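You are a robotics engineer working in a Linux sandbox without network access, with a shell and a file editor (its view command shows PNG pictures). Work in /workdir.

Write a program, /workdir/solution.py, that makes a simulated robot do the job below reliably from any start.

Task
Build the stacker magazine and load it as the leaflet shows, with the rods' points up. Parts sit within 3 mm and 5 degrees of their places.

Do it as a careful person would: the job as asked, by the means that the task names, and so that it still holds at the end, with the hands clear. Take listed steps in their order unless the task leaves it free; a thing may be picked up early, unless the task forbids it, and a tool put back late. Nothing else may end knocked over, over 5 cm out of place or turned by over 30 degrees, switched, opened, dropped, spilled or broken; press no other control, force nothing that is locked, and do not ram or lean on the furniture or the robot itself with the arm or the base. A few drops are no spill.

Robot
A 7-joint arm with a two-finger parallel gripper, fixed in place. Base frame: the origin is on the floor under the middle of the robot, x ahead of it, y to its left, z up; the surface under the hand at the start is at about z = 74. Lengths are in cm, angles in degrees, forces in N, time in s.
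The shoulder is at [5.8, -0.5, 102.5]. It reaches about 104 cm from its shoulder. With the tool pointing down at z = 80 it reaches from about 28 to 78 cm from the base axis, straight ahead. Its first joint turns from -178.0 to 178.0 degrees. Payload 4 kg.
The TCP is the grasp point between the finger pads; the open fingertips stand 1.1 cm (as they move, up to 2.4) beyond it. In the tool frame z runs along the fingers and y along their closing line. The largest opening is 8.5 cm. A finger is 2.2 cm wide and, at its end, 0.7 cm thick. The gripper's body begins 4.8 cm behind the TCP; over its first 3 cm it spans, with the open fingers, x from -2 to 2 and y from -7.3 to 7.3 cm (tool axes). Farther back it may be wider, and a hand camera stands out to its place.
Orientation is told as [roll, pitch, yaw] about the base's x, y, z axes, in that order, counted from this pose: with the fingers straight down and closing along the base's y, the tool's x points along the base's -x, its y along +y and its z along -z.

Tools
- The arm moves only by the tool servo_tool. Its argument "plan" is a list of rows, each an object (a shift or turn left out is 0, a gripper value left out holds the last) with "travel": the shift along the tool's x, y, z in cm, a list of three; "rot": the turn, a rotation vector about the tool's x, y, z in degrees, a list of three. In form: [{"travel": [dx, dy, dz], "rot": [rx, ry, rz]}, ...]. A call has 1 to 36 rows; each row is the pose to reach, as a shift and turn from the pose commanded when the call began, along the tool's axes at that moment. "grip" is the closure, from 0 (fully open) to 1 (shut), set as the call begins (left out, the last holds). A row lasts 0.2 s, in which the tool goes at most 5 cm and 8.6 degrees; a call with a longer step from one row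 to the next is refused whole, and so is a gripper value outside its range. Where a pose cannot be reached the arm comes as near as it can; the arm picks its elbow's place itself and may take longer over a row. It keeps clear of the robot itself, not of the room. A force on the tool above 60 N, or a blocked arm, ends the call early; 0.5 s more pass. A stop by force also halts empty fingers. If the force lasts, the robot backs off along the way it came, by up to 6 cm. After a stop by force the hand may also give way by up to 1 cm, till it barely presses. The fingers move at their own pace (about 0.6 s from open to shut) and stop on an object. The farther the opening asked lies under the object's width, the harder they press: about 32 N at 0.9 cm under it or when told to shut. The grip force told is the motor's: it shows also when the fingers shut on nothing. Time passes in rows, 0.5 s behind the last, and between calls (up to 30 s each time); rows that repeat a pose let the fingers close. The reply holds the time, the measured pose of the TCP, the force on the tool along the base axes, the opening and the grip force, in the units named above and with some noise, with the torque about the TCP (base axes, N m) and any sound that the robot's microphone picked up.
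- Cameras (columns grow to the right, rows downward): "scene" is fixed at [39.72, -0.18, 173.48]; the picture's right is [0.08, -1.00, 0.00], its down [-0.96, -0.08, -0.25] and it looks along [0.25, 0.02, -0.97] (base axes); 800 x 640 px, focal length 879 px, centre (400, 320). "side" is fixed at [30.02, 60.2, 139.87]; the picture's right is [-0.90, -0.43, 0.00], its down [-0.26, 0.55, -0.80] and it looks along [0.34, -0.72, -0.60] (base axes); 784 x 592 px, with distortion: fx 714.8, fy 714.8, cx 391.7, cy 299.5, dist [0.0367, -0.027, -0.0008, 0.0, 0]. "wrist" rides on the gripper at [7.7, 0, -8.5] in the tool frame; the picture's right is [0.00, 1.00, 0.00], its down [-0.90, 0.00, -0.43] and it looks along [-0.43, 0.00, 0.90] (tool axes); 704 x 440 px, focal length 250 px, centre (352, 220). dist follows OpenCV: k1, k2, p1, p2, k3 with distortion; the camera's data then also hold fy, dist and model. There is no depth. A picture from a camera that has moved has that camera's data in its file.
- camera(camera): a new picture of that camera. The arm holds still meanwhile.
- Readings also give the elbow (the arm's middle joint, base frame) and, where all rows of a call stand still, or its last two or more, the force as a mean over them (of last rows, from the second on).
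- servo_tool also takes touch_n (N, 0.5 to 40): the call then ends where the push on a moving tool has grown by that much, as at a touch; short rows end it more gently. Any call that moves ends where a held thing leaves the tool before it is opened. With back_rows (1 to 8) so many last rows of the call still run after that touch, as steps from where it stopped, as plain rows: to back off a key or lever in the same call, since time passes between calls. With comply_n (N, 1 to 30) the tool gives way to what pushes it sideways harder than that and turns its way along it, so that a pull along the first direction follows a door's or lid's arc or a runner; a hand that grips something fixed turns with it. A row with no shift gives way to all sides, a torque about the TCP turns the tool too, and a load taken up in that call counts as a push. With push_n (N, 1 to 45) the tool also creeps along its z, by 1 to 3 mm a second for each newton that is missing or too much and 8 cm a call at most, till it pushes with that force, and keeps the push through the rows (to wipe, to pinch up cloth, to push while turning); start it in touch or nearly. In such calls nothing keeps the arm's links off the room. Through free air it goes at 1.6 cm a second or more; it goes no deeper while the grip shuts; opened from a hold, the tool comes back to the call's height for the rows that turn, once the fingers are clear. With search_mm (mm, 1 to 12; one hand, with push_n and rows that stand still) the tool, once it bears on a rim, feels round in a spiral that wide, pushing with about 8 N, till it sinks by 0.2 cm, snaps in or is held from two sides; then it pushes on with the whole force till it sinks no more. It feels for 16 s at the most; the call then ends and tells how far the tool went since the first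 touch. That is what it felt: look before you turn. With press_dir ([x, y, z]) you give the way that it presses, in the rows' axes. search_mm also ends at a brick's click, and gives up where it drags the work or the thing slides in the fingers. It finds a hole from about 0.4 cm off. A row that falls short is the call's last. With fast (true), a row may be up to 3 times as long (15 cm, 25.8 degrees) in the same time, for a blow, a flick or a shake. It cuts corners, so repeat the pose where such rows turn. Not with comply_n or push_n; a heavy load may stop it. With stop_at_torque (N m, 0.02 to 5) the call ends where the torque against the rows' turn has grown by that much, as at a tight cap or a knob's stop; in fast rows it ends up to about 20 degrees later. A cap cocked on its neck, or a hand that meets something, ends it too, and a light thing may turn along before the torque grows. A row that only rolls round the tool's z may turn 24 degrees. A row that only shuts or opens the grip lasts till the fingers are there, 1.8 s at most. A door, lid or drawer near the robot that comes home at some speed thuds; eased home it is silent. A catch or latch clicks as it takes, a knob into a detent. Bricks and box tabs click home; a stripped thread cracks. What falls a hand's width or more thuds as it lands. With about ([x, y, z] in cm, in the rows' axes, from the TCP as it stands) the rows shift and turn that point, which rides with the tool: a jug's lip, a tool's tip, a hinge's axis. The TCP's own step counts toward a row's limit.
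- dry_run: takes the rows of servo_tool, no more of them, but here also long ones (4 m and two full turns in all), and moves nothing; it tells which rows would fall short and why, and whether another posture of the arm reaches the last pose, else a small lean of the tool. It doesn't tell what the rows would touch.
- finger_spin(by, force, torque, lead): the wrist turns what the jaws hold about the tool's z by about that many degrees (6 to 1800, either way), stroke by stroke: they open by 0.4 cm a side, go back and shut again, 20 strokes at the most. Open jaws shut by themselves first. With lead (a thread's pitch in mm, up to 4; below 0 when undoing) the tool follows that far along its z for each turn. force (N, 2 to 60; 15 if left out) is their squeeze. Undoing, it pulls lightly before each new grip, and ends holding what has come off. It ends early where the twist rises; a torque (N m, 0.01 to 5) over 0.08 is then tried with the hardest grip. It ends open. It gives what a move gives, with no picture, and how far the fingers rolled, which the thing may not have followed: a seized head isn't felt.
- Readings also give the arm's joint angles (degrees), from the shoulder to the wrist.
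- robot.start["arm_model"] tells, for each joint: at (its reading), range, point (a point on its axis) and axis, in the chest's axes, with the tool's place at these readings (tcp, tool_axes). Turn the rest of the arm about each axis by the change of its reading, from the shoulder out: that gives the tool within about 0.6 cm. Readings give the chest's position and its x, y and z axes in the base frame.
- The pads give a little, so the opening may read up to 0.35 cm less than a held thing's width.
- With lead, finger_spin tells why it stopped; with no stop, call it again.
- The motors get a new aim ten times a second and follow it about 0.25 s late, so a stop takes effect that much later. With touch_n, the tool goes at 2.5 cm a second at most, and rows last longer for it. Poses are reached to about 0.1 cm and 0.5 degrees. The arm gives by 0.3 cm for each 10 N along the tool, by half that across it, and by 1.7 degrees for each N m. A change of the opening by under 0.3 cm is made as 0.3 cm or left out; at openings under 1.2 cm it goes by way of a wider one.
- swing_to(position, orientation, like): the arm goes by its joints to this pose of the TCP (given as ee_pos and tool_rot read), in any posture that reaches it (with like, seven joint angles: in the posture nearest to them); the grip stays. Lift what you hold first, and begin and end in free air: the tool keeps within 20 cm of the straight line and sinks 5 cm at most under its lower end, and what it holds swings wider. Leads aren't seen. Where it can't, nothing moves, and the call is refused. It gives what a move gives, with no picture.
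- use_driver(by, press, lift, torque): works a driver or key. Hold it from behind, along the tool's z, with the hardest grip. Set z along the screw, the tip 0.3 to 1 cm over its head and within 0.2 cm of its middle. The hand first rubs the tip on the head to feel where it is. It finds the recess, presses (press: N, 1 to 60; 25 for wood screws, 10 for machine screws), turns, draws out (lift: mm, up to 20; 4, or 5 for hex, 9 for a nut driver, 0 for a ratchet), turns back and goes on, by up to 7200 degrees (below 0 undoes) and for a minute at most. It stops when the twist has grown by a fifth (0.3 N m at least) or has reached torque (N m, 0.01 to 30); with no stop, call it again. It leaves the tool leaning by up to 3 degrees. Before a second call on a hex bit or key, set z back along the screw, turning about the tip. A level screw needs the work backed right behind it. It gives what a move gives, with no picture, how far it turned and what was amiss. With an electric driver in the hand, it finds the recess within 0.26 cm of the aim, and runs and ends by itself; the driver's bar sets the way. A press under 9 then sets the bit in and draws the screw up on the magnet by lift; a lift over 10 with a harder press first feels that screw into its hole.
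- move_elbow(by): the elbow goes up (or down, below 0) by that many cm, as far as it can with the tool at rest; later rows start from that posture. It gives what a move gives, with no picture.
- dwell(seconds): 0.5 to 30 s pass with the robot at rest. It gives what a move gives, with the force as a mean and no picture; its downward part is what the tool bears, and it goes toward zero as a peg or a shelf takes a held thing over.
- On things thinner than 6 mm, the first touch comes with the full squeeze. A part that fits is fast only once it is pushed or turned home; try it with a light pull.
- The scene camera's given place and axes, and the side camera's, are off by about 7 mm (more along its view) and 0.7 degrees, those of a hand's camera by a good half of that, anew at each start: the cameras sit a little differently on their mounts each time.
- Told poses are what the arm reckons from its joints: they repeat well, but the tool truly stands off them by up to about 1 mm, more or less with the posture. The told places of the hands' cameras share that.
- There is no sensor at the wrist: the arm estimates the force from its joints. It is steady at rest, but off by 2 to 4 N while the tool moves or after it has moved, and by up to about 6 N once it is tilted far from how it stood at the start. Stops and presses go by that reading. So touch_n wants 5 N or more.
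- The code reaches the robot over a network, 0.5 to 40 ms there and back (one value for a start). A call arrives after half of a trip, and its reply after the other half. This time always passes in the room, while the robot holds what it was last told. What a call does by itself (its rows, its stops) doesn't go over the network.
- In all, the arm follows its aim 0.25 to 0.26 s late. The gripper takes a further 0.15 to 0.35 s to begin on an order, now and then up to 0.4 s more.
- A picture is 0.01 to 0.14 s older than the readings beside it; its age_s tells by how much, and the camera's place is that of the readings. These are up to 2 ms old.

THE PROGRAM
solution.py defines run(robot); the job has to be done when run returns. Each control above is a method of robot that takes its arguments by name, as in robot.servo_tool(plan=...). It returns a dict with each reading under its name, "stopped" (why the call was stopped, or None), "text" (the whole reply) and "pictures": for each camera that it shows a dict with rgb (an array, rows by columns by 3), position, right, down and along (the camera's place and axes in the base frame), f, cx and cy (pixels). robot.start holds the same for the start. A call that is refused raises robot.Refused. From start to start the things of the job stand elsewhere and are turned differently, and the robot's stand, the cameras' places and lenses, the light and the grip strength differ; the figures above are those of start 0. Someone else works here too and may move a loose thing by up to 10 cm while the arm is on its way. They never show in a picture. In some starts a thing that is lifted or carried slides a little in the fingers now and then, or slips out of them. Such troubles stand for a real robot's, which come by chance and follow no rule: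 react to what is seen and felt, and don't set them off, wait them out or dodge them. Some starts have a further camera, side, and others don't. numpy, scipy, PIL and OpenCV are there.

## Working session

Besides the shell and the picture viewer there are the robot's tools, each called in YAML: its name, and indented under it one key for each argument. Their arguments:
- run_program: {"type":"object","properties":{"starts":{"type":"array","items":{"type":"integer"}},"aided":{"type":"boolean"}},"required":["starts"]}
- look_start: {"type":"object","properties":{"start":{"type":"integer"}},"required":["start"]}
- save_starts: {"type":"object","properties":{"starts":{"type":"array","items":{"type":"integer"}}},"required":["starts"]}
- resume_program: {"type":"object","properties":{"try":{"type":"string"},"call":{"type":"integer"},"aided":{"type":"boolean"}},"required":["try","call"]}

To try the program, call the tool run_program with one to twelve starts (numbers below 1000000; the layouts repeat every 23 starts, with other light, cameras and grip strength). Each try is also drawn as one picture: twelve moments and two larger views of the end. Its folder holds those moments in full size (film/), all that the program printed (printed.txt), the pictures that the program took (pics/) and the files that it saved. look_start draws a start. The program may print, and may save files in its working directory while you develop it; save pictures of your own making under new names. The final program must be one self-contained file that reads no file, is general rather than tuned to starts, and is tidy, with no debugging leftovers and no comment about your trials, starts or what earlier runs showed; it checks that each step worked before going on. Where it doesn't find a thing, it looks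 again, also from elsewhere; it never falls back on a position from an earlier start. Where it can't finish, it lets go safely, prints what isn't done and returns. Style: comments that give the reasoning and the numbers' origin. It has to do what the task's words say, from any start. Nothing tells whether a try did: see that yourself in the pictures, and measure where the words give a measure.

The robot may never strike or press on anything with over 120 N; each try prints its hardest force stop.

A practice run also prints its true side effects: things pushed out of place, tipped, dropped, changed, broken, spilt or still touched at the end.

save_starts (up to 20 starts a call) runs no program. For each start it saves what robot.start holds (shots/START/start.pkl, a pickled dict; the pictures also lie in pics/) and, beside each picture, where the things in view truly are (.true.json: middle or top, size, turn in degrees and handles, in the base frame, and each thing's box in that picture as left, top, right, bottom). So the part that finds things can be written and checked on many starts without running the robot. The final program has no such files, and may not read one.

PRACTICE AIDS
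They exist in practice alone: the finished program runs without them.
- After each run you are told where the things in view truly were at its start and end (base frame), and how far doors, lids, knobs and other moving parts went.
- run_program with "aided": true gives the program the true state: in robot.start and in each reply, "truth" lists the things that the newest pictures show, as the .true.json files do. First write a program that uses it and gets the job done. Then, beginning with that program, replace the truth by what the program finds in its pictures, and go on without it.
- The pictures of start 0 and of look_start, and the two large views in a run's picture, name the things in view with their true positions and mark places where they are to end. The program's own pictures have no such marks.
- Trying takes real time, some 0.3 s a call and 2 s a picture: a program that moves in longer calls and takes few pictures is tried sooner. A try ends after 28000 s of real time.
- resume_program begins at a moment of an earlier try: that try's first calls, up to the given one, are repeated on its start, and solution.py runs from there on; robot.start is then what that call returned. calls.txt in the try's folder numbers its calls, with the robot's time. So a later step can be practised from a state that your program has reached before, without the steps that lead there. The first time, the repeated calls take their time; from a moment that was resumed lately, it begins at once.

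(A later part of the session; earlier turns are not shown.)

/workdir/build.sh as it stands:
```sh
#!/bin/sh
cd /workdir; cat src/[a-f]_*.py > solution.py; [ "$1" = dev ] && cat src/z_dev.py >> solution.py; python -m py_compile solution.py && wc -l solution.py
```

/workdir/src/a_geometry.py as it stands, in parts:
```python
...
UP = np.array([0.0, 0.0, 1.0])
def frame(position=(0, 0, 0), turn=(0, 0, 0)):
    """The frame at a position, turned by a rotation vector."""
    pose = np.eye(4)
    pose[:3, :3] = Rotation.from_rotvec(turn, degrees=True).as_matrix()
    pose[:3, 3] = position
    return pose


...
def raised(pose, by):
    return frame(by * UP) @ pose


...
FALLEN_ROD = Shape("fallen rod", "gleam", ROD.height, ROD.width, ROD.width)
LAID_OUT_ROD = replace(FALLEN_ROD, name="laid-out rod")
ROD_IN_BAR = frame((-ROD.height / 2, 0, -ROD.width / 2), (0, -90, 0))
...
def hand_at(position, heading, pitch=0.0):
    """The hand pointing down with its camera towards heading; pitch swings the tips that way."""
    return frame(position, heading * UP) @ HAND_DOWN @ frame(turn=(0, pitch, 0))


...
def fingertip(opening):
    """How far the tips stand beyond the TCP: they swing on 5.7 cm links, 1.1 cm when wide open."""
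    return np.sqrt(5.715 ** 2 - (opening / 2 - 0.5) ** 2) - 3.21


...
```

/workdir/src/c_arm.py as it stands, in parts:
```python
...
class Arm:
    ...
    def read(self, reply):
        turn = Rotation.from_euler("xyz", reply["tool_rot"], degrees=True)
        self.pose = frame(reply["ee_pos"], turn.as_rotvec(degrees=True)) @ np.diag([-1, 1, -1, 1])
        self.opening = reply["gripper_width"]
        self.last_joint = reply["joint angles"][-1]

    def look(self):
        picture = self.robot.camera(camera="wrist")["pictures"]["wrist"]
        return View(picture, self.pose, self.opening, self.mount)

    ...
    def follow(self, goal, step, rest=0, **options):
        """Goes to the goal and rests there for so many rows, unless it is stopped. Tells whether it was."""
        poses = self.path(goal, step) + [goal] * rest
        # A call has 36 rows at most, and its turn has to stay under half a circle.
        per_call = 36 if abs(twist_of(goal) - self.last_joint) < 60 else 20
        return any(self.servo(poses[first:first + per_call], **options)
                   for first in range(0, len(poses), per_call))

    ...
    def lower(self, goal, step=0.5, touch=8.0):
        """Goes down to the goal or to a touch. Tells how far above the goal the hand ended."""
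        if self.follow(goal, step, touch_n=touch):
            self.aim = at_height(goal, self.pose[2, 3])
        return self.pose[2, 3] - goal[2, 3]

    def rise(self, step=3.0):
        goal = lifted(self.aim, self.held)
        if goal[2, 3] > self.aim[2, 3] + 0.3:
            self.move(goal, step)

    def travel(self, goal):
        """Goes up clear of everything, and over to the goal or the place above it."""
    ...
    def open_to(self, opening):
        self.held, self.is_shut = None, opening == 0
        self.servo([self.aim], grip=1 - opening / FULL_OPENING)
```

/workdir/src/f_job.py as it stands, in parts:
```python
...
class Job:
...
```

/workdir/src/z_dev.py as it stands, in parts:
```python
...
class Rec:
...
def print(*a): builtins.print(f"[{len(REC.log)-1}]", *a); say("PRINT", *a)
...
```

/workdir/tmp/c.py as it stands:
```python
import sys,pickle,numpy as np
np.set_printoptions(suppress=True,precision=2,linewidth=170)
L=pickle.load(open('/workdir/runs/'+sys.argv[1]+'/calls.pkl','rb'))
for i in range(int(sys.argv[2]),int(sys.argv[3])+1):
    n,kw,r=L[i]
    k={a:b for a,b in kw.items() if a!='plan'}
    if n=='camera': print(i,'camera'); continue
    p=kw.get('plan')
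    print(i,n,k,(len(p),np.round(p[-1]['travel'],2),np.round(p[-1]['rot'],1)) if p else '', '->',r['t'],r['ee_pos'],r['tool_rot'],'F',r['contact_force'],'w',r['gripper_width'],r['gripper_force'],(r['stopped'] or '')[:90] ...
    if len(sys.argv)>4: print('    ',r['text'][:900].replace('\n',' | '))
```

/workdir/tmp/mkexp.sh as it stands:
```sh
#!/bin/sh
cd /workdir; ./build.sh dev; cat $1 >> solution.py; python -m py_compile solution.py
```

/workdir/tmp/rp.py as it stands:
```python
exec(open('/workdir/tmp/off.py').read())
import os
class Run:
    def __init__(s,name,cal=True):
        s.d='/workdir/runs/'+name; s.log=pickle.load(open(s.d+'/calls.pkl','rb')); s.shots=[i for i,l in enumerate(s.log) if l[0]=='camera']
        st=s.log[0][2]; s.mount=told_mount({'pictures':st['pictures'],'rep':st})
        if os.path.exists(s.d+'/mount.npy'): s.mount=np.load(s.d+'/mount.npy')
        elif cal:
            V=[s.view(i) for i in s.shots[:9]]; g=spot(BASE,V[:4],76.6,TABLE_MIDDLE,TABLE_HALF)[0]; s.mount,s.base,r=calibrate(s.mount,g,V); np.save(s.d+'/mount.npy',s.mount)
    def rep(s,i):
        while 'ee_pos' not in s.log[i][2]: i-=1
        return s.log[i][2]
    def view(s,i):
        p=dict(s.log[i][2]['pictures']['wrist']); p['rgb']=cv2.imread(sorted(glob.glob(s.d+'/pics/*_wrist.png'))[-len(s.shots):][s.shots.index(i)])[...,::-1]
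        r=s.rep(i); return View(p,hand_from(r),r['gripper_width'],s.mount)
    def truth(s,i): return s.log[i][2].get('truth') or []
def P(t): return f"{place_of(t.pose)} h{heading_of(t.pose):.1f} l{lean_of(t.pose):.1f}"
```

run_program:
  starts: [2,15,20,13,9,16]
  aided: true

```text
start 2: the program ran to its end; ended at 1236 s after 460 calls; force stops 0; side effects: none; picture: runs/015_start2/film.png
truly, at the start (base frame, cm): guide rod middle [59.0, 36.0, 78.9], turned -122.0 degrees; guide rod middle [56.6, 32.1, 78.9], turned -122.0 degrees; guide rod middle [54.1, 28.2, 78.9], turned -122.0 degrees; guide rod middle [63.1, 33.5, 78.9], turned -122.0 degrees; guide rod middle [60.6, 29.6, 78.9], turned -122.0 degrees; guide rod middle [58.2, 25.7, 78.9], turned -122.0 degrees; lift plate middle [41.0, 6.9, 75.6], turned -97.0 degrees; sawn slug middle [40.4, -11.7, 75.0], turned 46.0 degrees; sawn slug middle [51.7, -12.5, 75.0], turned -56.0 degrees; spacer disc middle [63.1, -5.9, 75.6], turned -97.0 degrees; sawn slug middle [38.9, -24.3, 75.0], turned -172.0 degrees; sawn slug middle [57.8, -28.6, 75.0], turned -119.0 degrees; spacer disc middle [62.1, -14.2, 75.6], turned -97.0 degrees; rod block middle [58.6, 30.8, 75.5], turned -122.0 degrees; magazine base middle [54.5, 10.0, 75.3], turned -90.0 degrees
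truly, at the end (base frame, cm): guide rod middle [52.7, 15.2, 79.1], turned -120.0 degrees; guide rod middle [56.3, 10.0, 79.1], turned -90.0 degrees; guide rod middle [52.7, 10.0, 79.1], turned -154.0 degrees; guide rod middle [54.5, 9.6, 77.2], turned 180.0 degrees; guide rod middle [56.3, 4.8, 79.1], turned -105.0 degrees; guide rod middle [56.3, 15.2, 79.1], turned -135.0 degrees; lift plate middle [41.0, 6.9, 75.6], turned -97.0 degrees; sawn slug middle [40.4, -11.7, 75.0], turned 46.0 degrees; sawn slug middle [51.7, -12.5, 75.0], turned -56.0 degrees; spacer disc middle [63.1, -5.9, 75.6], turned -97.0 degrees; sawn slug middle [38.9, -24.3, 75.0], turned -172.0 degrees; sawn slug middle [57.8, -28.6, 75.0], turned -119.0 degrees; spacer disc middle [62.1, -14.2, 75.6], turned -97.0 degrees; magazine base middle [54.5, 10.0, 75.3], turned -90.0 degrees; pad rest middle [62.6, -10.1, 74.6], turned -97.0 degrees; rod block middle [58.6, 30.8, 75.5], turned -122.0 degrees
[36] the rod slipped out of the fingers; looking again
[141] the rod slipped out of the fingers; looking again
[237] there is no room for the fingers round the fallen rod; looking again
[263] there is no room for the fingers round the fallen rod; looking again
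[289] there is no room for the fingers round the fallen rod; looking again
[315] there is no room for the fingers round the fallen rod; looking again
[341] there is no room for the fingers round the fallen rod; looking again
[367] there is no room for the fingers round the fallen rod; looking again
[393] there is no room for the fingers round the fallen rod; looking again
[419] there is no room for the fingers round the fallen rod; looking again
[445] there is no room for the fingers round the fallen rod; looking again
[458] Stopped: a rod could not be fitted. Not fitted: rod.

start 15: the program ran to its end; ended at 2405 s after 750 calls; force stops 0; side effects: none; picture: runs/015_start15/film.png
truly, at the start (base frame, cm): guide rod middle [52.4, 29.3, 78.9], turned -63.0 degrees; guide rod middle [54.5, 25.2, 78.9], turned -63.0 degrees; guide rod middle [56.6, 21.1, 78.9], turned -63.0 degrees; guide rod middle [56.7, 31.5, 78.9], turned -63.0 degrees; guide rod middle [58.8, 27.4, 78.9], turned -63.0 degrees; guide rod middle [60.9, 23.3, 78.9], turned -63.0 degrees; lift plate middle [80.8, 10.3, 74.4], turned -99.0 degrees; sawn slug middle [60.5, -12.4, 75.0], turned 47.0 degrees; sawn slug middle [58.4, -31.8, 75.0], turned -68.0 degrees; spacer disc middle [73.6, -11.7, 75.6], turned -66.0 degrees; sawn slug middle [50.4, -20.1, 75.0], turned 81.0 degrees; sawn slug middle [60.9, -22.1, 75.0], turned -174.0 degrees; spacer disc middle [77.0, -19.4, 75.6], turned -66.0 degrees; rod block middle [56.7, 26.3, 75.5], turned -63.0 degrees; plate rest middle [57.5, 5.0, 74.6], turned -90.0 degrees
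truly, at the end (base frame, cm): guide rod middle [71.3, 5.0, 79.1], turned -45.0 degrees; guide rod middle [75.6, 11.0, 74.6], turned 172.0 degrees; guide rod middle [71.3, 10.2, 79.1], turned -75.0 degrees; guide rod middle [67.7, 5.0, 79.1], turned 13.0 degrees; guide rod middle [71.3, -0.2, 79.1], turned 165.0 degrees; guide rod middle [67.7, 10.2, 79.1], turned 4.0 degrees; lift plate middle [80.8, 10.3, 74.4], turned -98.0 degrees; sawn slug middle [60.5, -12.4, 75.0], turned 47.0 degrees; sawn slug middle [58.4, -31.8, 75.0], turned -68.0 degrees; spacer disc middle [73.6, -11.7, 75.6], turned -66.0 degrees; sawn slug middle [50.4, -20.1, 75.0], turned 81.0 degrees; sawn slug middle [60.9, -22.1, 75.0], turned -174.0 degrees; spacer disc middle [77.0, -19.4, 75.6], turned -66.0 degrees; pad rest middle [75.3, -15.6, 74.6], turned -66.0 degrees; plate rest middle [57.5, 5.0, 74.6], turned -90.0 degrees; magazine base middle [69.5, 5.0, 75.3], turned -90.0 degrees
[34] the rod slipped out of the fingers; looking again
[135] the rod slipped out of the fingers; looking again
[245] the rod slipped out of the fingers; looking again
[292] the fallen rod slipped out of the fingers; looking again
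[383] there is no room for the fingers round the fallen rod; looking again
[425] there is no room for the fingers round the fallen rod; looking again
[467] there is no room for the fingers round the fallen rod; looking again
[509] there is no room for the fingers round the fallen rod; looking again
[551] there is no room for the fingers round the fallen rod; looking again
[593] there is no room for the fingers round the fallen rod; looking again
[635] there is no room for the fingers round the fallen rod; looking again
[677] there is no room for the fingers round the fallen rod; looking again
[719] there is no room for the fingers round the fallen rod; looking again
[748] Stopped: a rod could not be fitted. Not fitted: rod.

start 20: the program ran to its end; ended at 547 s after 265 calls; force stops 0; side effects: none; picture: runs/015_start20/film.png
truly, at the start (base frame, cm): guide rod middle [61.8, 28.7, 78.9], turned -91.0 degrees; guide rod middle [61.7, 24.1, 78.9], turned -91.0 degrees; guide rod middle [61.6, 19.5, 78.9], turned -91.0 degrees; guide rod middle [66.6, 28.7, 78.9], turned -91.0 degrees; guide rod middle [66.5, 24.1, 78.9], turned -91.0 degrees; guide rod middle [66.4, 19.5, 78.9], turned -91.0 degrees; lift plate middle [50.5, 15.5, 75.1], turned 110.0 degrees; sawn slug middle [62.2, -26.1, 75.0], turned -109.0 degrees; sawn slug middle [54.9, -35.1, 75.0], turned -110.0 degrees; spacer disc middle [69.8, -22.7, 75.6], turned -82.0 degrees; sawn slug middle [77.4, -8.3, 75.0], turned 138.0 degrees; sawn slug middle [80.9, -17.2, 75.0], turned 58.0 degrees; spacer disc middle [71.0, -31.1, 75.6], turned -82.0 degrees; plate rest middle [52.5, 0.0, 74.6], turned -90.0 degrees; pad rest middle [70.4, -26.9, 74.6], turned -82.0 degrees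; magazine base middle [64.5, 0.0, 75.3], turned -90.0 degrees
truly, at the end (base frame, cm): guide rod middle [66.3, 0.0, 79.1], turned -167.0 degrees; guide rod middle [62.7, -5.2, 79.1], turned 67.0 degrees; guide rod middle [66.3, 5.2, 79.1], turned -135.0 degrees; guide rod middle [62.7, 0.0, 79.1], turned -122.0 degrees; guide rod middle [62.7, 5.2, 79.1], turned -149.0 degrees; guide rod middle [66.3, -5.2, 79.1], turned 165.0 degrees; lift plate middle [50.5, 15.5, 75.1], turned 110.0 degrees; sawn slug middle [62.2, -26.1, 75.0], turned -109.0 degrees; sawn slug middle [54.9, -35.1, 75.0], turned -110.0 degrees; spacer disc middle [69.8, -22.7, 75.6], turned -82.0 degrees; sawn slug middle [77.4, -8.3, 75.0], turned 138.0 degrees; sawn slug middle [80.9, -17.2, 75.0], turned 58.0 degrees; spacer disc middle [71.0, -31.1, 75.6], turned -82.0 degrees; magazine base middle [64.5, 0.0, 75.3], turned -90.0 degrees; plate rest middle [52.5, 0.0, 74.6], turned -90.0 degrees; pad rest middle [70.4, -26.9, 74.6], turned -82.0 degrees
[55] the rod slipped out of the fingers; looking again
[189] the rod slipped out of the fingers; looking again
[222] the rod slipped out of the fingers; looking again
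[263] The magazine is built and loaded.

start 13: the program ran to its end; ended at 630 s after 306 calls; force stops 1, the hardest at 60 N; side effects: none; picture: runs/015_start13/film.png
truly, at the start (base frame, cm): guide rod middle [61.0, 37.6, 78.9], turned -129.0 degrees; guide rod middle [58.2, 34.0, 78.9], turned -129.0 degrees; guide rod middle [55.3, 30.4, 78.9], turned -129.0 degrees; guide rod middle [64.8, 34.6, 78.9], turned -129.0 degrees; guide rod middle [61.9, 31.0, 78.9], turned -129.0 degrees; guide rod middle [59.0, 27.4, 78.9], turned -129.0 degrees; lift plate middle [44.1, 6.2, 75.6], turned -86.0 degrees; sawn slug middle [72.6, -21.4, 75.0], turned 165.0 degrees; sawn slug middle [38.5, -9.2, 75.0], turned 130.0 degrees; spacer disc middle [62.5, -6.4, 75.6], turned -82.0 degrees; sawn slug middle [54.1, -10.0, 75.0], turned 151.0 degrees; sawn slug middle [74.0, -9.9, 75.0], turned 93.0 degrees; spacer disc middle [63.7, -14.7, 75.6], turned -82.0 degrees; rod block middle [60.0, 32.5, 75.5], turned -129.0 degrees
truly, at the end (base frame, cm): guide rod middle [57.7, 4.8, 79.1], turned -153.0 degrees; guide rod middle [61.3, 4.8, 79.1], turned -90.0 degrees; guide rod middle [61.3, 15.2, 79.1], turned -120.0 degrees; guide rod middle [57.7, 10.0, 79.1], turned -165.0 degrees; guide rod middle [57.7, 15.2, 79.1], turned -151.0 degrees; guide rod middle [61.3, 10.0, 79.1], turned -105.0 degrees; lift plate middle [40.1, 5.8, 75.2], turned -86.0 degrees; sawn slug middle [72.6, -21.4, 75.0], turned 165.0 degrees; sawn slug middle [38.5, -9.2, 75.0], turned 130.0 degrees; spacer disc middle [62.5, -6.4, 75.6], turned -82.0 degrees; sawn slug middle [54.1, -10.0, 75.0], turned 151.0 degrees; sawn slug middle [74.0, -9.9, 75.0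], turned 93.0 degrees; spacer disc middle [63.7, -14.7, 75.6], turned -82.0 degrees; magazine base middle [59.5, 10.0, 75.3], turned -90.0 degrees; plate rest middle [44.0, 6.2, 74.6], turned -86.0 degrees; pad rest middle [63.1, -10.6, 74.6], turned -82.0 degrees
[116] the rod slipped out of the fingers; looking again
[152] the arm was stopped on its way; looking again
[222] the rod slipped out of the fingers; looking again
[304] The magazine is built and loaded.

start 9: the program ran to its end; ended at 631 s after 301 calls; force stops 0; side effects: none; picture: runs/015_start9/film.png
truly, at the start (base frame, cm): guide rod middle [54.5, 40.7, 78.9], turned -72.0 degrees; guide rod middle [55.9, 36.3, 78.9], turned -72.0 degrees; guide rod middle [57.4, 31.9, 78.9], turned -72.0 degrees; guide rod middle [59.1, 42.1, 78.9], turned -72.0 degrees; guide rod middle [60.5, 37.8, 78.9], turned -72.0 degrees; guide rod middle [61.9, 33.4, 78.9], turned -72.0 degrees; lift plate middle [49.2, 11.3, 75.6], turned -89.0 degrees; sawn slug middle [71.4, 13.0, 75.0], turned 77.0 degrees; sawn slug middle [41.0, 13.7, 75.0], turned 110.0 degrees; spacer disc middle [54.8, -6.8, 75.6], turned -100.0 degrees; sawn slug middle [77.0, -10.7, 75.0], turned -34.0 degrees; sawn slug middle [44.2, -11.7, 75.0], turned -77.0 degrees; spacer disc middle [53.4, -15.1, 75.6], turned -100.0 degrees; pad rest middle [54.1, -11.0, 74.6], turned -100.0 degrees; magazine base middle [59.5, 10.0, 75.3], turned -90.0 degrees; plate rest middle [49.2, 11.3, 74.6], turned -89.0 degrees
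truly, at the end (base frame, cm): guide rod middle [57.7, 4.8, 79.1], turned 76.0 degrees; guide rod middle [61.3, 10.0, 79.1], turned -90.0 degrees; guide rod middle [61.3, 15.2, 79.1], turned -120.0 degrees; guide rod middle [57.7, 10.0, 79.1], turned -105.0 degrees; guide rod middle [57.7, 15.2, 79.1], turned -135.0 degrees; guide rod middle [61.3, 4.8, 79.1], turned -105.0 degrees; lift plate middle [49.2, 11.3, 75.6], turned -89.0 degrees; sawn slug middle [71.4, 13.0, 75.0], turned 77.0 degrees; sawn slug middle [41.0, 13.7, 75.0], turned 110.0 degrees; spacer disc middle [54.8, -6.8, 75.6], turned -100.0 degrees; sawn slug middle [76.9, -10.8, 75.0], turned -34.0 degrees; sawn slug middle [44.2, -11.7, 75.0], turned -77.0 degrees; spacer disc middle [53.4, -15.1, 75.6], turned -100.0 degrees; magazine base middle [59.5, 10.0, 75.3], turned -90.0 degrees; pad rest middle [54.1, -11.0, 74.6], turned -100.0 degrees; leaflet middle [88.4, 20.3, 87.3], turned -95.0 degrees
[75] the rod slipped out of the fingers; looking again
[162] there is no room for the fingers round the fallen rod; looking again
[218] the rod slipped out of the fingers; looking again
[299] The magazine is built and loaded.

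start 16: the program ran to its end; ended at 494 s after 251 calls; force stops 0; side effects: none; picture: runs/015_start16/film.png
truly, at the start (base frame, cm): guide rod middle [63.7, 34.6, 78.9], turned -95.0 degrees; guide rod middle [63.3, 30.0, 78.9], turned -95.0 degrees; guide rod middle [62.9, 25.4, 78.9], turned -95.0 degrees; guide rod middle [68.5, 34.2, 78.9], turned -95.0 degrees; guide rod middle [68.1, 29.6, 78.9], turned -95.0 degrees; guide rod middle [67.7, 25.0, 78.9], turned -95.0 degrees; lift plate middle [51.3, 31.3, 74.4], turned -87.0 degrees; sawn slug middle [82.9, -10.7, 75.0], turned 31.0 degrees; sawn slug middle [76.2, 12.3, 75.0], turned -2.0 degrees; spacer disc middle [71.1, -6.4, 75.6], turned -127.0 degrees; sawn slug middle [42.3, -7.8, 75.0], turned 70.0 degrees; sawn slug middle [54.0, -27.0, 75.0], turned -61.0 degrees; spacer disc middle [66.0, -13.1, 75.6], turned -127.0 degrees; pad rest middle [68.6, -9.8, 74.6], turned -127.0 degrees; plate rest middle [52.5, 10.0, 74.6], turned -90.0 degrees
truly, at the end (base frame, cm): guide rod middle [62.7, 15.2, 79.1], turned -105.0 degrees; guide rod middle [66.3, 10.0, 79.1], turned -90.0 degrees; guide rod middle [66.3, 15.2, 79.1], turned -120.0 degrees; guide rod middle [62.7, 4.8, 79.1], turned 20.0 degrees; guide rod middle [62.7, 10.0, 79.1], turned -150.0 degrees; guide rod middle [66.3, 4.8, 79.1], turned -105.0 degrees; lift plate middle [51.3, 31.3, 74.4], turned -87.0 degrees; sawn slug middle [82.9, -10.7, 75.0], turned 31.0 degrees; sawn slug middle [76.2, 12.3, 75.0], turned -2.0 degrees; spacer disc middle [71.1, -6.4, 75.6], turned -127.0 degrees; sawn slug middle [42.3, -7.8, 75.0], turned 70.0 degrees; sawn slug middle [54.0, -27.0, 75.0], turned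 -61.0 degrees; spacer disc middle [66.0, -13.1, 75.6], turned -127.0 degrees; magazine base middle [64.5, 10.0, 75.3], turned -90.0 degrees; plate rest middle [52.5, 10.0, 74.6], turned -90.0 degrees; pad rest middle [68.6, -9.8, 74.6], turned -127.0 degrees
[135] the rod slipped out of the fingers; looking again
[187] the rod slipped out of the fingers; looking again
[249] The magazine is built and loaded.
```

```bash
cd /workdir; for s in 2 15 20 13 9 16; do echo "== $s"; grep -E "INJ|PRINT|blunt|examine|nudge|STOP|take_stock" runs/015_start$s/log.txt | sed -E 's/ -> None//; s/fallen rod/F/g; s/laid-out rod/L/' | awk '{a[NR]=$0} END{for(i=2;i<=NR&&i<=24;i++)print a[i]}' | cut -c1-150; done
```

```text
== 2
[ 34   59] INJ rod [54.85 23.86 91.76]
[ 36   62] PRINT the rod slipped out of the fingers; looking again
[ 45   72] take_stock  5 slots [0, 0, 0, 0](F@[56.27 11.78 77.16]h-80l0.0)
[139  254] INJ rod [56.14 17.81 91.76]
[141  256] PRINT the rod slipped out of the fingers; looking again
[150  266] take_stock  0 slots [0, 0, 0, 0](F@[51.18 10.3  77.51]h-69l2.6, F@[54.45  9.28 78.16]h-90l0.0)
[162  314] bluntness  -> 0.59 
[162  314] examine F@[51.07 10.57 77.81]h-70l0.0 TRUE [51.1, 10.5, 77.2] y21.0 t90
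[182  358] bluntness  -> -0.32 
[182  358] examine F@[42.21 23.95 75.16]h150l0.0 TRUE [42.1, 23.9, 74.6] y60.0 t90
[203  403] bluntness  -> 0.16 
[203  403] examine L@[42.12 25.87 75.16]h-60l0.0 TRUE [42.1, 26.0, 74.6] y-150.0 t90
[231  459] bluntness  -> -0.13 
[231  459] examine F@[54.5   9.59 77.7 ]h90l0.1 TRUE [54.5, 9.6, 77.2] y180.0 t90
[231  459] nudge F@[54.5   9.59 77.7 ]h90l0.1 
[237  483] bluntness  -> -0.22 
[237  483] examine F@[54.52  9.69 77.76]h90l0.0 TRUE [54.5, 9.6, 77.2] y180.0 t90
[237  483] PRINT there is no room for the fingers round the F; looking again
[245  499] take_stock  0 slots [0, 0, 0, 0](F@[54.5   9.5  77.76]h-89l0.0)
[257  546] bluntness  -> -0.15 
[257  546] examine F@[54.56  9.58 77.81]h90l1.0 TRUE [54.5, 9.6, 77.2] y180.0 t90
[257  546] nudge F@[54.56  9.58 77.81]h90l1.0 
[263  569] bluntness  -> -0.15 
== 15
[ 34   63] STOP stopped in row 10: the held thing left the tool; the commanded pose is now the measured one
[ 34   63] PRINT the rod slipped out of the fingers; looking again
[ 43   73] take_stock  5 slots [1, 0, 0, 0]()
[ 56  123] take_stock  5 slots [1, 0, 0, 0]()
[ 64  160] take_stock  5 slots [0, 0, 0, 0](F@[76.18 14.22 75.25]h-110l26.0)
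[133  307] INJ rod [62.61 20.08 91.75]
[135  310] PRINT the rod slipped out of the fingers; looking again
[144  320] take_stock  1 slots [2, 0, 0, 0]()
[157  370] take_stock  1 slots [2, 0, 0, 0]()
[165  407] take_stock  1 slots [0, 0, 0, 0](F@[66.35 11.85 78.17]h-64l0.0, F@[76.02 13.01 75.17]h-100l0.0)
[172  445] bluntness  -> 0.42 
[172  445] examine F@[66.54 11.46 77.77]h-63l0.0 TRUE [66.6, 11.3, 77.2] y27.0 t90
[192  490] bluntness  -> -0.36 
[192  490] examine F@[70.09 25.82 75.17]h120l0.0 TRUE [70.0, 25.8, 74.6] y30.0 t90
[213  537] bluntness  -> 0.30 
[213  537] examine L@[49.97 13.88 75.17]h-90l0.0 TRUE [49.9, 13.9, 74.6] y180.0 t90
[243  603] INJ rod [56.7  31.53 91.81]
[245  606] PRINT the rod slipped out of the fingers; looking again
[254  617] take_stock  0 slots [1, 0, 0, 0](F@[70.95 40.98 75.97]h-40l0.0)
[267  666] take_stock  0 slots [1, 0, 0, 0](F@[71.03 40.99 75.52]h-40l0.6)
[275  704] take_stock  0 slots [0, 0, 0, 0](F@[70.74 40.64 76.37]h-39l0.0, F@[75.95 12.47 75.17]h-99l0.0)
[282  743] bluntness  -> -0.23 
[282  743] examine F@[71.12 41.04 75.17]h140l0.0 TRUE [71.0, 41.0, 74.6] y50.0 t90
== 20
[ 53   87] INJ rod [63.64 14.04 91.81]
[ 55   91] PRINT the rod slipped out of the fingers; looking again
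[ 64  102] take_stock  4 slots [0, 0, 0, 0](F@[61.54  5.41 76.35]h-94l0.0)
[157  284] bluntness  -> 0.02 
[157  284] examine F@[61.1   5.88 77.15]h-93l0.0 TRUE [61.2, 5.9, 77.2] y177.0 t90
[157  284] nudge F@[61.1   5.88 77.15]h-93l0.0 
[163  294] bluntness  -> 0.00 
[163  294] examine F@[61.17  5.99 77.75]h-93l0.0 TRUE [61.2, 5.9, 77.2] y177.0 t90
[183  333] bluntness  -> -0.16 
[183  333] examine L@[46.03 -0.24 75.15]h90l0.0 TRUE [46.0, -0.1, 74.6] y180.0 t90
[189  351] STOP stopped in row 5: the held thing left the tool; the commanded pose is now the measured one
[189  351] PRINT the rod slipped out of the fingers; looking again
[200  367] take_stock  0 slots [0, 0, 0, 0](F@[46.16 -0.84 76.35]h-90l0.0)
[212  412] bluntness  -> -0.15 
[212  412] examine L@[46.14 -0.62 75.15]h89l0.0 TRUE [46.1, -0.5, 74.6] y180.0 t90
[220  435] INJ rod [ 59.18 -22.63  89.96]
[222  438] PRINT the rod slipped out of the fingers; looking again
[231  448] take_stock  0 slots [0, 0, 0, 0](F@[ 55.01 -23.8   75.15]h-144l0.0)
[243  494] bluntness  -> -0.31 
[243  494] examine L@[ 55.   -23.77  75.15]h37l0.0 TRUE [55.1, -23.8, 74.6] y127.0 t90
[263  544] PRINT The magazine is built and loaded.
== 13
[114  187] INJ rod [60.92 37.62 91.79]
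[116  190] PRINT the rod slipped out of the fingers; looking again
[125  200] take_stock  1 slots [0, 0, 0, 0](F@[96.98 18.24 78.28]h-24l23.9)
[152  275] STOP stopped in row 11: the force on the tool passed its limit at 60 N (the readings are from after the stop); the commanded pose is now th
[152  275] PRINT the arm was stopped on its way; looking again
[160  285] take_stock  0 slots [0, 0, 0, 0](F@[45.8  19.81 76.35]h-85l0.0)
[172  331] bluntness  -> -0.10 
[172  331] examine F@[45.81 19.91 75.15]h95l0.0 TRUE [45.8, 20.0, 74.6] y4.0 t90
[192  371] bluntness  -> 0.26 
[192  371] examine F@[46.02 22.05 75.15]h-180l0.0 TRUE [46.2, 22.0, 74.6] y-90.0 t90
[212  412] bluntness  -> 0.24 
[212  412] examine L@[45.96 25.97 75.15]h-61l0.0 TRUE [46.0, 26.1, 74.6] y30.0 t90
[220  433] INJ rod [42.63 21.62 88.59]
[222  436] PRINT the rod slipped out of the fingers; looking again
[231  445] take_stock  0 slots [0, 0, 0, 0](F@[49.29 29.28 77.01]h-6l8.2)
[243  491] bluntness  -> -0.20 
[243  491] examine F@[49.13 29.34 75.15]h173l0.0 TRUE [49.2, 29.3, 74.6] y-97.0 t90
[263  534] bluntness  -> -0.26 
[263  534] examine F@[48.11 27.9  75.15]h121l0.0 TRUE [48.2, 28.0, 74.6] y30.0 t90
[283  576] bluntness  -> -0.23 
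[283  576] examine L@[47.91 28.02 75.15]h91l0.0 TRUE [47.9, 28.1, 74.6] y0.0 t90
[304  628] PRINT The magazine is built and loaded.
== 9
[ 73  121] INJ rod [59.05 16.7  91.79]
[ 75  124] PRINT the rod slipped out of the fingers; looking again
[ 84  133] take_stock  3 slots [0, 0, 0, 0](F@[59.36  5.16 77.2 ]h-99l0.0)
[156  280] bluntness  -> 0.21 
[156  280] examine F@[59.17  5.44 77.2 ]h-99l0.0 TRUE [59.2, 5.4, 77.2] y-9.0 t90
[156  280] nudge F@[59.17  5.44 77.2 ]h-99l0.0 
[162  294] bluntness  -> 0.13 
[162  294] examine F@[59.17  5.39 77.2 ]h-99l0.0 TRUE [59.2, 5.4, 77.2] y-9.0 t90
[162  294] PRINT there is no room for the fingers round the F; looking again
[170  309] take_stock  0 slots [0, 0, 0, 0](F@[59.15  5.34 77.77]h-100l0.0)
[182  355] bluntness  -> 0.26 
[182  355] examine F@[59.12  5.37 77.66]h-99l0.1 TRUE [59.2, 5.4, 77.2] y-9.0 t90
[182  355] nudge F@[59.12  5.37 77.66]h-99l0.1 
[188  372] bluntness  -> 0.20 
[188  372] examine F@[59.18  5.4  77.68]h-98l2.3 TRUE [59.2, 5.4, 77.2] y-9.0 t90
[208  412] bluntness  -> -0.22 
[208  412] examine L@[69.97  1.91 75.17]h90l0.0 TRUE [69.9, 2.0, 74.6] y0.0 t90
[216  434] INJ rod [ 76.61 -10.19  88.75]
[218  438] PRINT the rod slipped out of the fingers; looking again
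[227  448] take_stock  0 slots [0, 0, 0, 0](F@[ 86.86 -15.37  75.25]h-141l1.1)
[239  495] bluntness  -> 0.00 
[239  495] examine F@[ 86.77 -15.43  75.17]h-143l0.0 TRUE [86.9, -15.3, 74.6] y-53.0 t90
[259  539] bluntness  -> 0.24 
== 16
[133  215] INJ rod [68.3  33.99 91.9 ]
[135  218] PRINT the rod slipped out of the fingers; looking again
[144  228] take_stock  0 slots [0, 0, 0, 0](F@[67.34 20.65 76.01]h-97l0.0)
[156  275] bluntness  -> -0.25 
[156  275] examine F@[66.42 20.14 77.92]h85l1.3 TRUE [66.4, 20.1, 77.4] y158.0 t93
[176  315] bluntness  -> -0.27 
[176  315] examine L@[46.1  11.81 75.21]h90l0.0 TRUE [46.0, 11.9, 74.6] y-179.0 t90
[185  340] INJ rod [ 53.32 -16.    91.67]
[187  345] PRINT the rod slipped out of the fingers; looking again
[196  355] take_stock  0 slots [0, 0, 0, 0](F@[ 42.78 -13.36  75.21]h-16l0.0)
[208  401] bluntness  -> 0.13 
[208  401] examine F@[ 42.79 -13.35  75.21]h-15l0.0 TRUE [42.6, -13.3, 74.6] y74.0 t90
[228  440] bluntness  -> -0.29 
[228  440] examine L@[ 47.83 -14.16  75.21]h59l0.0 TRUE [47.9, -14.1, 74.6] y150.0 t90
[249  491] PRINT The magazine is built and loaded.
```

```bash
cd /workdir && python tmp/c.py 015_start13 144 153 | cut -c1-200; grep -E "^\[1[2-5][0-9] " runs/015_start13/log.txt | cut -c1-140 | tail -8; grep -E "examine|nudge" runs/015_start15/log.txt | sed -n 6,10p | cut -c1-140; python - <<'E'
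exec(open('tmp/rp.py').read())
R=Run('015_start15'); ids=[i for i in R.shots if i<=383][-3:]
R2=Run('015_start13'); 
print([ (i,[t['centre'] for t in R2.truth(i) if 'lift' in t['name']]) for i in R2.shots if 110<i<162])
cv2.imwrite('tmp/a.png',np.vstack([np.hstack([R.view(i).rgb[...,::-1] for i in ids[1:]]),np.hstack([R2.view(i).rgb[...,::-1] for i in [j for j in R2.shots if j<=160][-4:-2]])]).astype('u1'))
E
```

```text
144 servo_tool {'grip': 0.7176470588235294} (1, array([0., 0., 0.]), array([ 0., -0., -0.])) -> 261.9 [57.62, 10.1, 81.8] [-0.1, 0.1, 179.9] F [0.1, 0.0, 0.4] w 2.39 0.1 
145 servo_tool {} (4, array([ 0.01, -0.01, -5.17]), array([ 0., -0., -0.])) -> 263.2 [57.58, 10.05, 87.0] [-0.1, 0.1, 179.9] F [1.7, -0.2, 0.8] w 2.39 0.0 
146 servo_tool {} (4, array([ 0.62, -0.13, -1.85]), array([ -0.1,  -0.1, -11.1])) -> 264.5 [58.19, 10.2, 88.84] [0.3, -0.2, -168.9] F [-0.5, -0.2, -0.1] w 2.39 0.1 
147 servo_tool {'grip': 1.0} (1, array([-0., -0.,  0.]), array([ 0.,  0., -0.])) -> 265.6 [58.19, 10.2, 88.83] [0.3, -0.2, -168.9] F [-0.4, 0.0, 0.0] w 0.0 20.3 
148 servo_tool {'touch_n': 8.0} (5, array([ 0.01, -0.01,  2.3 ]), array([0.1, 0. , 0. ])) -> 267.1 [58.19, 10.24, 86.53] [-0.1, 0.0, -168.9] F [1.4, 1.1, 0.3] w 0.0 20.5 
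149 servo_tool {'touch_n': 7.0} (11, array([-0. ,  0. ,  1.5]), array([-0., -0.,  0.])) -> 269.6 [58.26, 10.24, 85.74] [-0.1, 0.0, -168.9] F [0.8, -0.3, 2.2] w 0.0 20.1 stopped in row 10: the force on
150 servo_tool {} (3, array([-0. ,  0. , -3.1]), array([0., 0., 0.])) -> 270.7 [58.21, 10.22, 88.83] [-0.1, 0.1, -168.9] F [0.0, -0.7, 0.1] w 0.0 20.0 
151 servo_tool {'grip': 0.7647058823529411} (1, array([-0.,  0.,  0.]), array([0., 0., 0.])) -> 271.9 [58.21, 10.23, 88.83] [-0.1, 0.1, -168.9] F [0.0, -0.6, 0.0] w 1.99 0.0 
152 servo_tool {} (11, array([35.04,  6.09,  1.74]), array([-1.4, 40. ,  3.8])) -> 274.6 [92.91, 10.91, 89.79] [0.0, 40.2, -172.8] F [-6.3, -0.2, 3.5] w 1.45 0.0 stopped in row 11: the force on the to
153 servo_tool {} (20, array([-24.27, -38.46, -33.88]), array([-33.9, -29.9,  92.8])) -> 279.1 [47.73, 43.98, 99.9] [0.3, 0.2, 90.6] F [0.2, -1.7, 0.6] w 1.95 0.1 
[140  253] check_hold  -> None held [ 0.03  0.   -1.33]h165l0.1 mid [57.67 10.14 88.87] TRUE [57.7, 10.1, 88.9] y-165.0 t0
[140  253] refresh base@[59.43 10.11 76.55]h-90l0.0 -> True sup 1.00 TRUE [59.5, 10.0, 75.3] y-90.0 t0
[143  261] insert [57.61 10.11 82.02]h0l0.1 -> True [57.61 10.12 82.01]h-0l0.1
[150  271] feel_height [57.63 10.11 83.35] -> 83.33 
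[150  271] is_seated rod@[ 0.  -1.8  6.8]h0l0.0 -> True 
[150  271] choose  -> fallen rod@[96.98 18.24 78.28]h-24l23.9 
[152  275] STOP stopped in row 11: the force on the tool passed its limit at 60 N (the readings are from after the stop); the commanded pose
[152  275] PRINT the arm was stopped on its way; looking again
[350  951] examine laid-out rod@[62.13 39.97 75.17]h-0l0.0 -> None TRUE [62.2, 39.8, 74.6] y90.0 t90
[377 1007] examine fallen rod@[75.62 10.99 75.17]h82l0.0 -> None TRUE [75.6, 11.0, 74.6] y172.0 t90
[377 1007] nudge fallen rod@[75.62 10.99 75.17]h82l0.0 -> None 
[383 1022] examine fallen rod@[75.67 11.   75.97]h83l0.0 -> None TRUE [75.6, 11.0, 74.6] y172.0 t90
[419 1163] examine fallen rod@[75.65 10.96 75.17]h82l0.0 -> None TRUE [75.6, 11.0, 74.6] y172.0 t90
[(119, [[44.0, 6.2, 75.6]]), (121, [[44.0, 6.2, 75.6]]), (123, [[44.0, 6.2, 75.6]]), (125, [[44.0, 6.2, 75.6]]), (133, [[44.0, 6.2, 75.6]]), (140, [[44.0, 6.2, 75.6]]), (154, [[44.0, 6.2, 75.6]]), (156, [[44.0, 6.2, 75.6]]), (158, [[44.0, 6.2, 75.6]]), (160, [[44.0, 6.2, 75.6]])]
```

View /workdir/tmp/a.png

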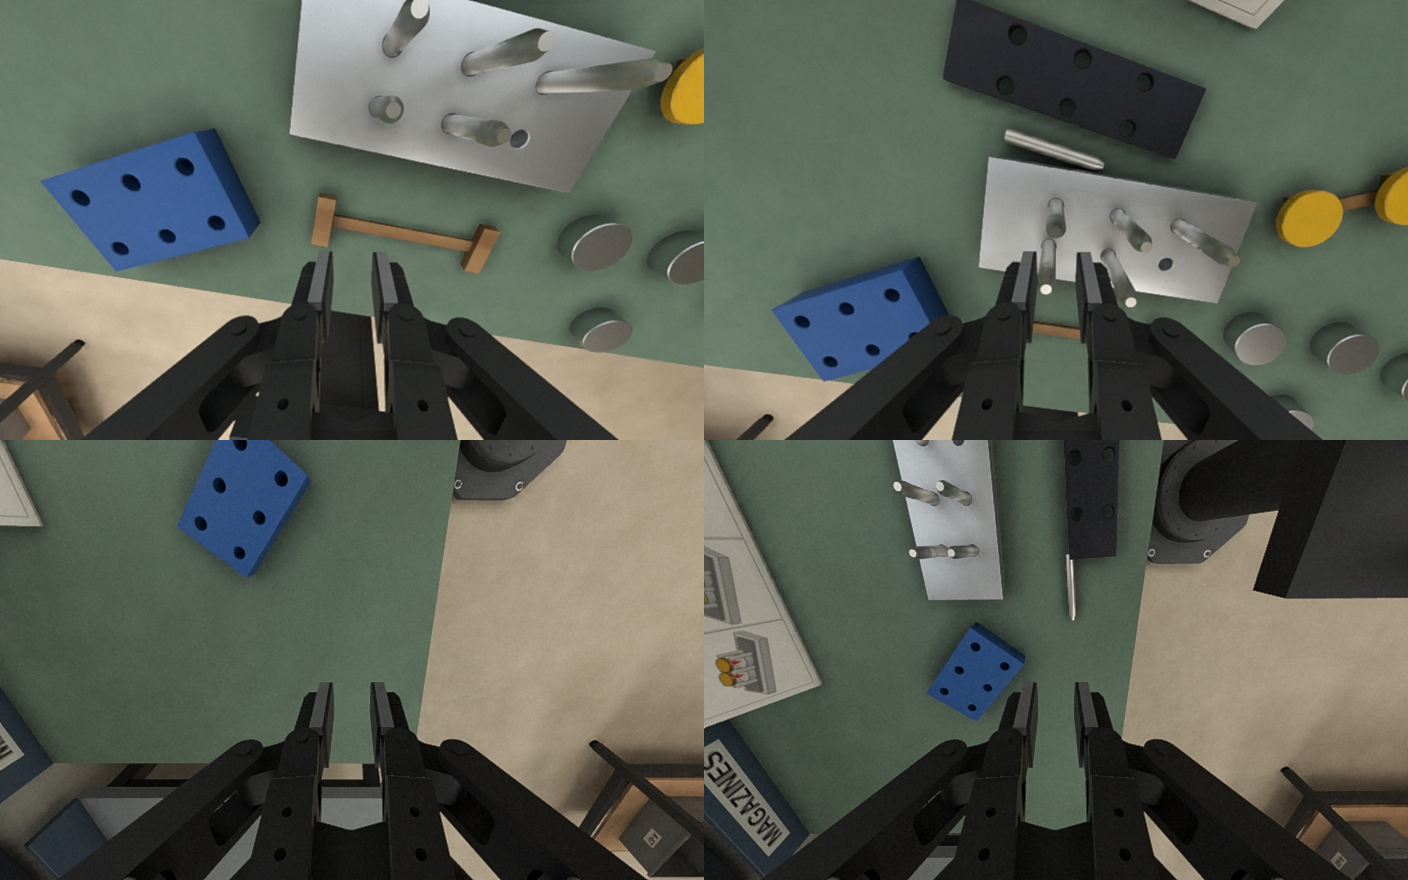

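```bash
cd /workdir && cat > tmp/exp_drag.py <<'E'
def run(robot):
    global REC
    REC = Rec(robot); job = Job(REC); arm, bench = job.arm, job.bench
    try:
        bench.z = 74.0
        arm.open_to(2.6); p = np.array([41.9, 1.2, 76.0])
        hand = hand_at(p, 0) @ frame((0, 0, -fingertip(0)))
        arm.travel(hand); arm.open_to(0.0)
        for n, d in ((6, (2, 0, 0)), (12, (0, 2, 0))):
            arm.travel(hand); arm.lower(raised(hand, 0.5)); arm.lower(raised(hand, -0.5), step=0.15, touch=6.0)
            goal = frame(d) @ arm.aim
            arm.follow(goal, 0.3, push_n=n); print(REC.log[-1][2]["text"][:330])
            arm.aim = arm.pose; arm.rise(); arm.look()
            t = min((t for t in REC.truth if "slug" in t["name"]), key=lambda t: norm(np.array(t["centre"]) - p)); print(t["centre"])
            hand = hand_at(np.array(t["centre"]) + UP, 0) @ frame((0, 0, -fingertip(0)))
    except Exception: print(traceback.format_exc())
E
sh tmp/mkexp.sh tmp/exp_drag.py
```

```text
1442 solution.py
```

run_program:
  starts: [0]
  aided: true

```text
start 0: the program ran to its end; ended at 29 s after 16 calls; force stops 0; side effects: none; picture: runs/016_start0/film.png
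truly, at the start (base frame, cm): guide rod middle [70.4, 25.8, 78.9], turned -93.0 degrees; guide rod middle [70.1, 21.2, 78.9], turned -93.0 degrees; guide rod middle [69.9, 16.6, 78.9], turned -93.0 degrees; guide rod middle [75.2, 25.5, 78.9], turned -93.0 degrees; guide rod middle [74.9, 20.9, 78.9], turned -93.0 degrees; guide rod middle [74.7, 16.3, 78.9], turned -93.0 degrees; lift plate middle [53.6, -17.0, 74.4], turned -176.0 degrees; sawn slug middle [75.6, 5.0, 75.0], turned 140.0 degrees; sawn slug middle [75.6, -6.4, 75.0], turned -113.0 degrees; spacer disc middle [76.8, -13.9, 75.6], turned -94.0 degrees; sawn slug middle [41.9, 1.2, 75.0], turned -76.0 degrees; sawn slug middle [51.5, -27.2, 75.0], turned 27.0 degrees; spacer disc middle [76.1, -22.3, 75.6], turned -94.0 degrees; plate rest middle [52.5, 0.0, 74.6], turned -90.0 degrees; pad rest middle [76.4, -18.1, 74.6], turned -94.0 degrees
truly, at the end (base frame, cm): guide rod middle [70.4, 25.8, 78.9], turned -93.0 degrees; guide rod middle [70.1, 21.2, 78.9], turned -93.0 degrees; guide rod middle [69.9, 16.6, 78.9], turned -93.0 degrees; guide rod middle [75.2, 25.5, 78.9], turned -93.0 degrees; guide rod middle [74.9, 20.9, 78.9], turned -93.0 degrees; guide rod middle [74.7, 16.3, 78.9], turned -93.0 degrees; lift plate middle [53.6, -17.0, 74.4], turned -176.0 degrees; sawn slug middle [75.6, 5.0, 75.0], turned 140.0 degrees; sawn slug middle [75.6, -6.4, 75.0], turned -113.0 degrees; spacer disc middle [76.8, -13.9, 75.6], turned -94.0 degrees; sawn slug middle [44.0, 3.2, 75.0], turned -75.0 degrees; sawn slug middle [51.5, -27.2, 75.0], turned 27.0 degrees; spacer disc middle [76.1, -22.3, 75.6], turned -94.0 degrees; plate rest middle [52.5, 0.0, 74.6], turned -90.0 degrees; magazine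 base middle [64.5, 0.0, 75.3], turned -90.0 degrees; rod block middle [72.5, 21.1, 75.5], turned -93.0 degrees
[8] t: 17.2
ee_pos: [44.02, 1.26, 78.32]
tool_rot: [0.0, 0.0, 179.8]
contact_force: [-1.5, 2.5, 6.1]
torque: [-0.39, -0.18, -0.13]
gripper_width: 0.0
gripper_force: 22.0
joint angles: [-5.6, 35.0, -10.2, 118.3, 12.6, 27.8, -14.1]
elbow: [29.89, -2.9, 137.01]
joints allow a turn about the tool's z of: [240.0, -240.0]
chest position: 
[10] [43.9, 1.2, 75.0]
[14] t: 27.1
ee_pos: [44.06, 3.21, 78.3]
tool_rot: [0.0, 0.1, -179.6]
contact_force: [0.8, 0.8, 12.5]
torque: [-0.15, 0.15, -0.03]
gripper_width: 0.0
gripper_force: 21.6
joint angles: [-2.2, 35.0, -9.5, 118.1, 11.8, 27.7, -15.7]
elbow: [29.98, -1.49, 137.01]
joints allow a turn about the tool's z of: [240.0, -250.0]
chest position: [
[16] [44.0, 3.2, 75.0]
```

```bash
cd /workdir && python - <<'E'
exec(open('tmp/rp.py').read())
R2=Run('015_start13'); last=None
for i in R2.shots:
    c=[t['centre'] for t in R2.truth(i) if 'lift' in t['name']]
    if c and c!=last: print(i,c); last=c
E
python tmp/c.py 015_start13 172 192 | cut -c1-170 | grep -v camera
```

```text
3 [[44.1, 6.2, 75.6]]
119 [[44.0, 6.2, 75.6]]
188 [[40.4, 5.9, 75.2]]
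225 [[40.1, 5.8, 75.2]]
173 servo_tool {} (11, array([ 7.6 ,  0.01, -0.02]), array([  0. ,  -0. , -68.7])) -> 339.3 [45.8, 19.92, 86.94] [0.1, -0.2, -85.0] F [0.1, -0.5, -0.1] w 1.99 0.0 
174 servo_tool {'grip': 0.7647058823529411} (1, array([ 0., -0.,  0.]), array([0., 0., 0.])) -> 340.0 [45.81, 19.92, 86.97] [0.1, -0.2, -85.1] F [0.0, -0.6, 0.0] w 1.99 0
175 servo_tool {'touch_n': 8.0} (18, array([ 0.01, -0.  ,  8.66]), array([ 0. ,  0.1, -0. ])) -> 344.1 [45.81, 19.94, 78.3] [0.0, -0.2, -84.7] F [-0.4, -0.5, 0.4] w 1.99 
176 servo_tool {'touch_n': 6.0} (15, array([-0. ,  0. ,  2.1]), array([-0.,  0.,  0.])) -> 347.7 [45.87, 19.95, 76.39] [0.1, -0.2, -84.7] F [-0.7, -1.3, 2.8] w 1.99 0.1 
177 servo_tool {} (3, array([-0.  ,  0.  , -0.15]), array([0., 0., 0.])) -> 348.8 [45.82, 19.96, 76.39] [0.0, -0.2, -84.7] F [-1.4, -0.2, -0.9] w 1.99 0.1 
178 servo_tool {'grip': 1.0} (1, array([0., 0., 0.]), array([0., 0., 0.])) -> 349.9 [45.83, 19.96, 76.4] [0.0, -0.2, -84.7] F [-1.2, -0.1, 0.0] w 1.15 24.8 
179 servo_tool {} (5, array([-0.,  0., -3.]), array([0., 0., 0.])) -> 351.4 [45.79, 19.91, 79.41] [0.0, -0.2, -84.7] F [-0.7, -1.0, -0.5] w 1.15 24.9 
180 servo_tool {} (5, array([-0.01,  0.  , -8.01]), array([ 0.,  0., -0.])) -> 352.9 [45.84, 19.91, 87.44] [0.0, -0.2, -84.7] F [0.2, 0.1, -0.5] w 1.15 24.2 
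181 servo_tool {} (14, array([2.05, 0.41, 0.01]), array([ 0.2, -0. , 95.2])) -> 356.3 [45.97, 21.98, 87.43] [-0.3, -0.2, -179.8] F [-0.5, 0.2, -0.5] w 1.15 24.7 
182 servo_tool {'touch_n': 8.0} (20, array([0.04, 0.01, 9.56]), array([-0.1,  0. ,  0. ])) -> 360.8 [46.05, 22.02, 77.82] [-0.3, -0.2, -179.7] F [-0.2, 0.0, -0.3] w 1.15 
183 servo_tool {'touch_n': 6.0} (8, array([ 0. , -0. ,  1.5]), array([ 0., -0., -0.])) -> 362.9 [46.07, 21.98, 76.42] [-0.3, -0.2, -179.8] F [-0.5, -0.6, 2.0] w 1.15 24.6
184 servo_tool {'grip': 0.7647058823529411} (1, array([0., 0., 0.]), array([-0., -0., -0.])) -> 364.0 [46.09, 22.01, 76.41] [-0.3, -0.1, -179.7] F [0.9, 0.2, 2.9] w 1.95 
185 servo_tool {} (6, array([ -0.03,   0.  , -10.64]), array([-0., -0., -0.])) -> 365.7 [46.01, 21.97, 86.99] [0.0, -0.2, -179.8] F [0.1, 0.0, 1.0] w 1.95 0.1 
186 servo_tool {'grip': 0.7647058823529411} (1, array([0., 0., 0.]), array([-0., -0., -0.])) -> 366.6 [46.01, 21.97, 86.96] [0.0, -0.2, -179.8] F [0.0, -0.1, 1.2] w 1.95 
187 servo_tool {} (5, array([-7.19, 10.38,  0.02]), array([ -0. ,   0.2, -19.2])) -> 368.1 [38.8, 11.62, 87.0] [-0.3, 0.0, -160.6] F [0.8, 0.5, -0.4] w 1.95 0.0 
189 servo_tool {} (6, array([  5.63, -12.81,   0.02]), array([ -0.1,  -0. , -17.6])) -> 369.9 [39.9, 25.58, 86.94] [0.1, -0.1, -143.2] F [-0.4, -0.9, 1.0] w 1.95 0.0 
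191 servo_tool {} (4, array([-4.71,  5.35, -0.01]), array([0., 0., 8.])) -> 371.2 [39.33, 18.47, 86.98] [0.0, 0.1, -151.1] F [0.4, 0.6, -0.9] w 1.95 0.0 
```

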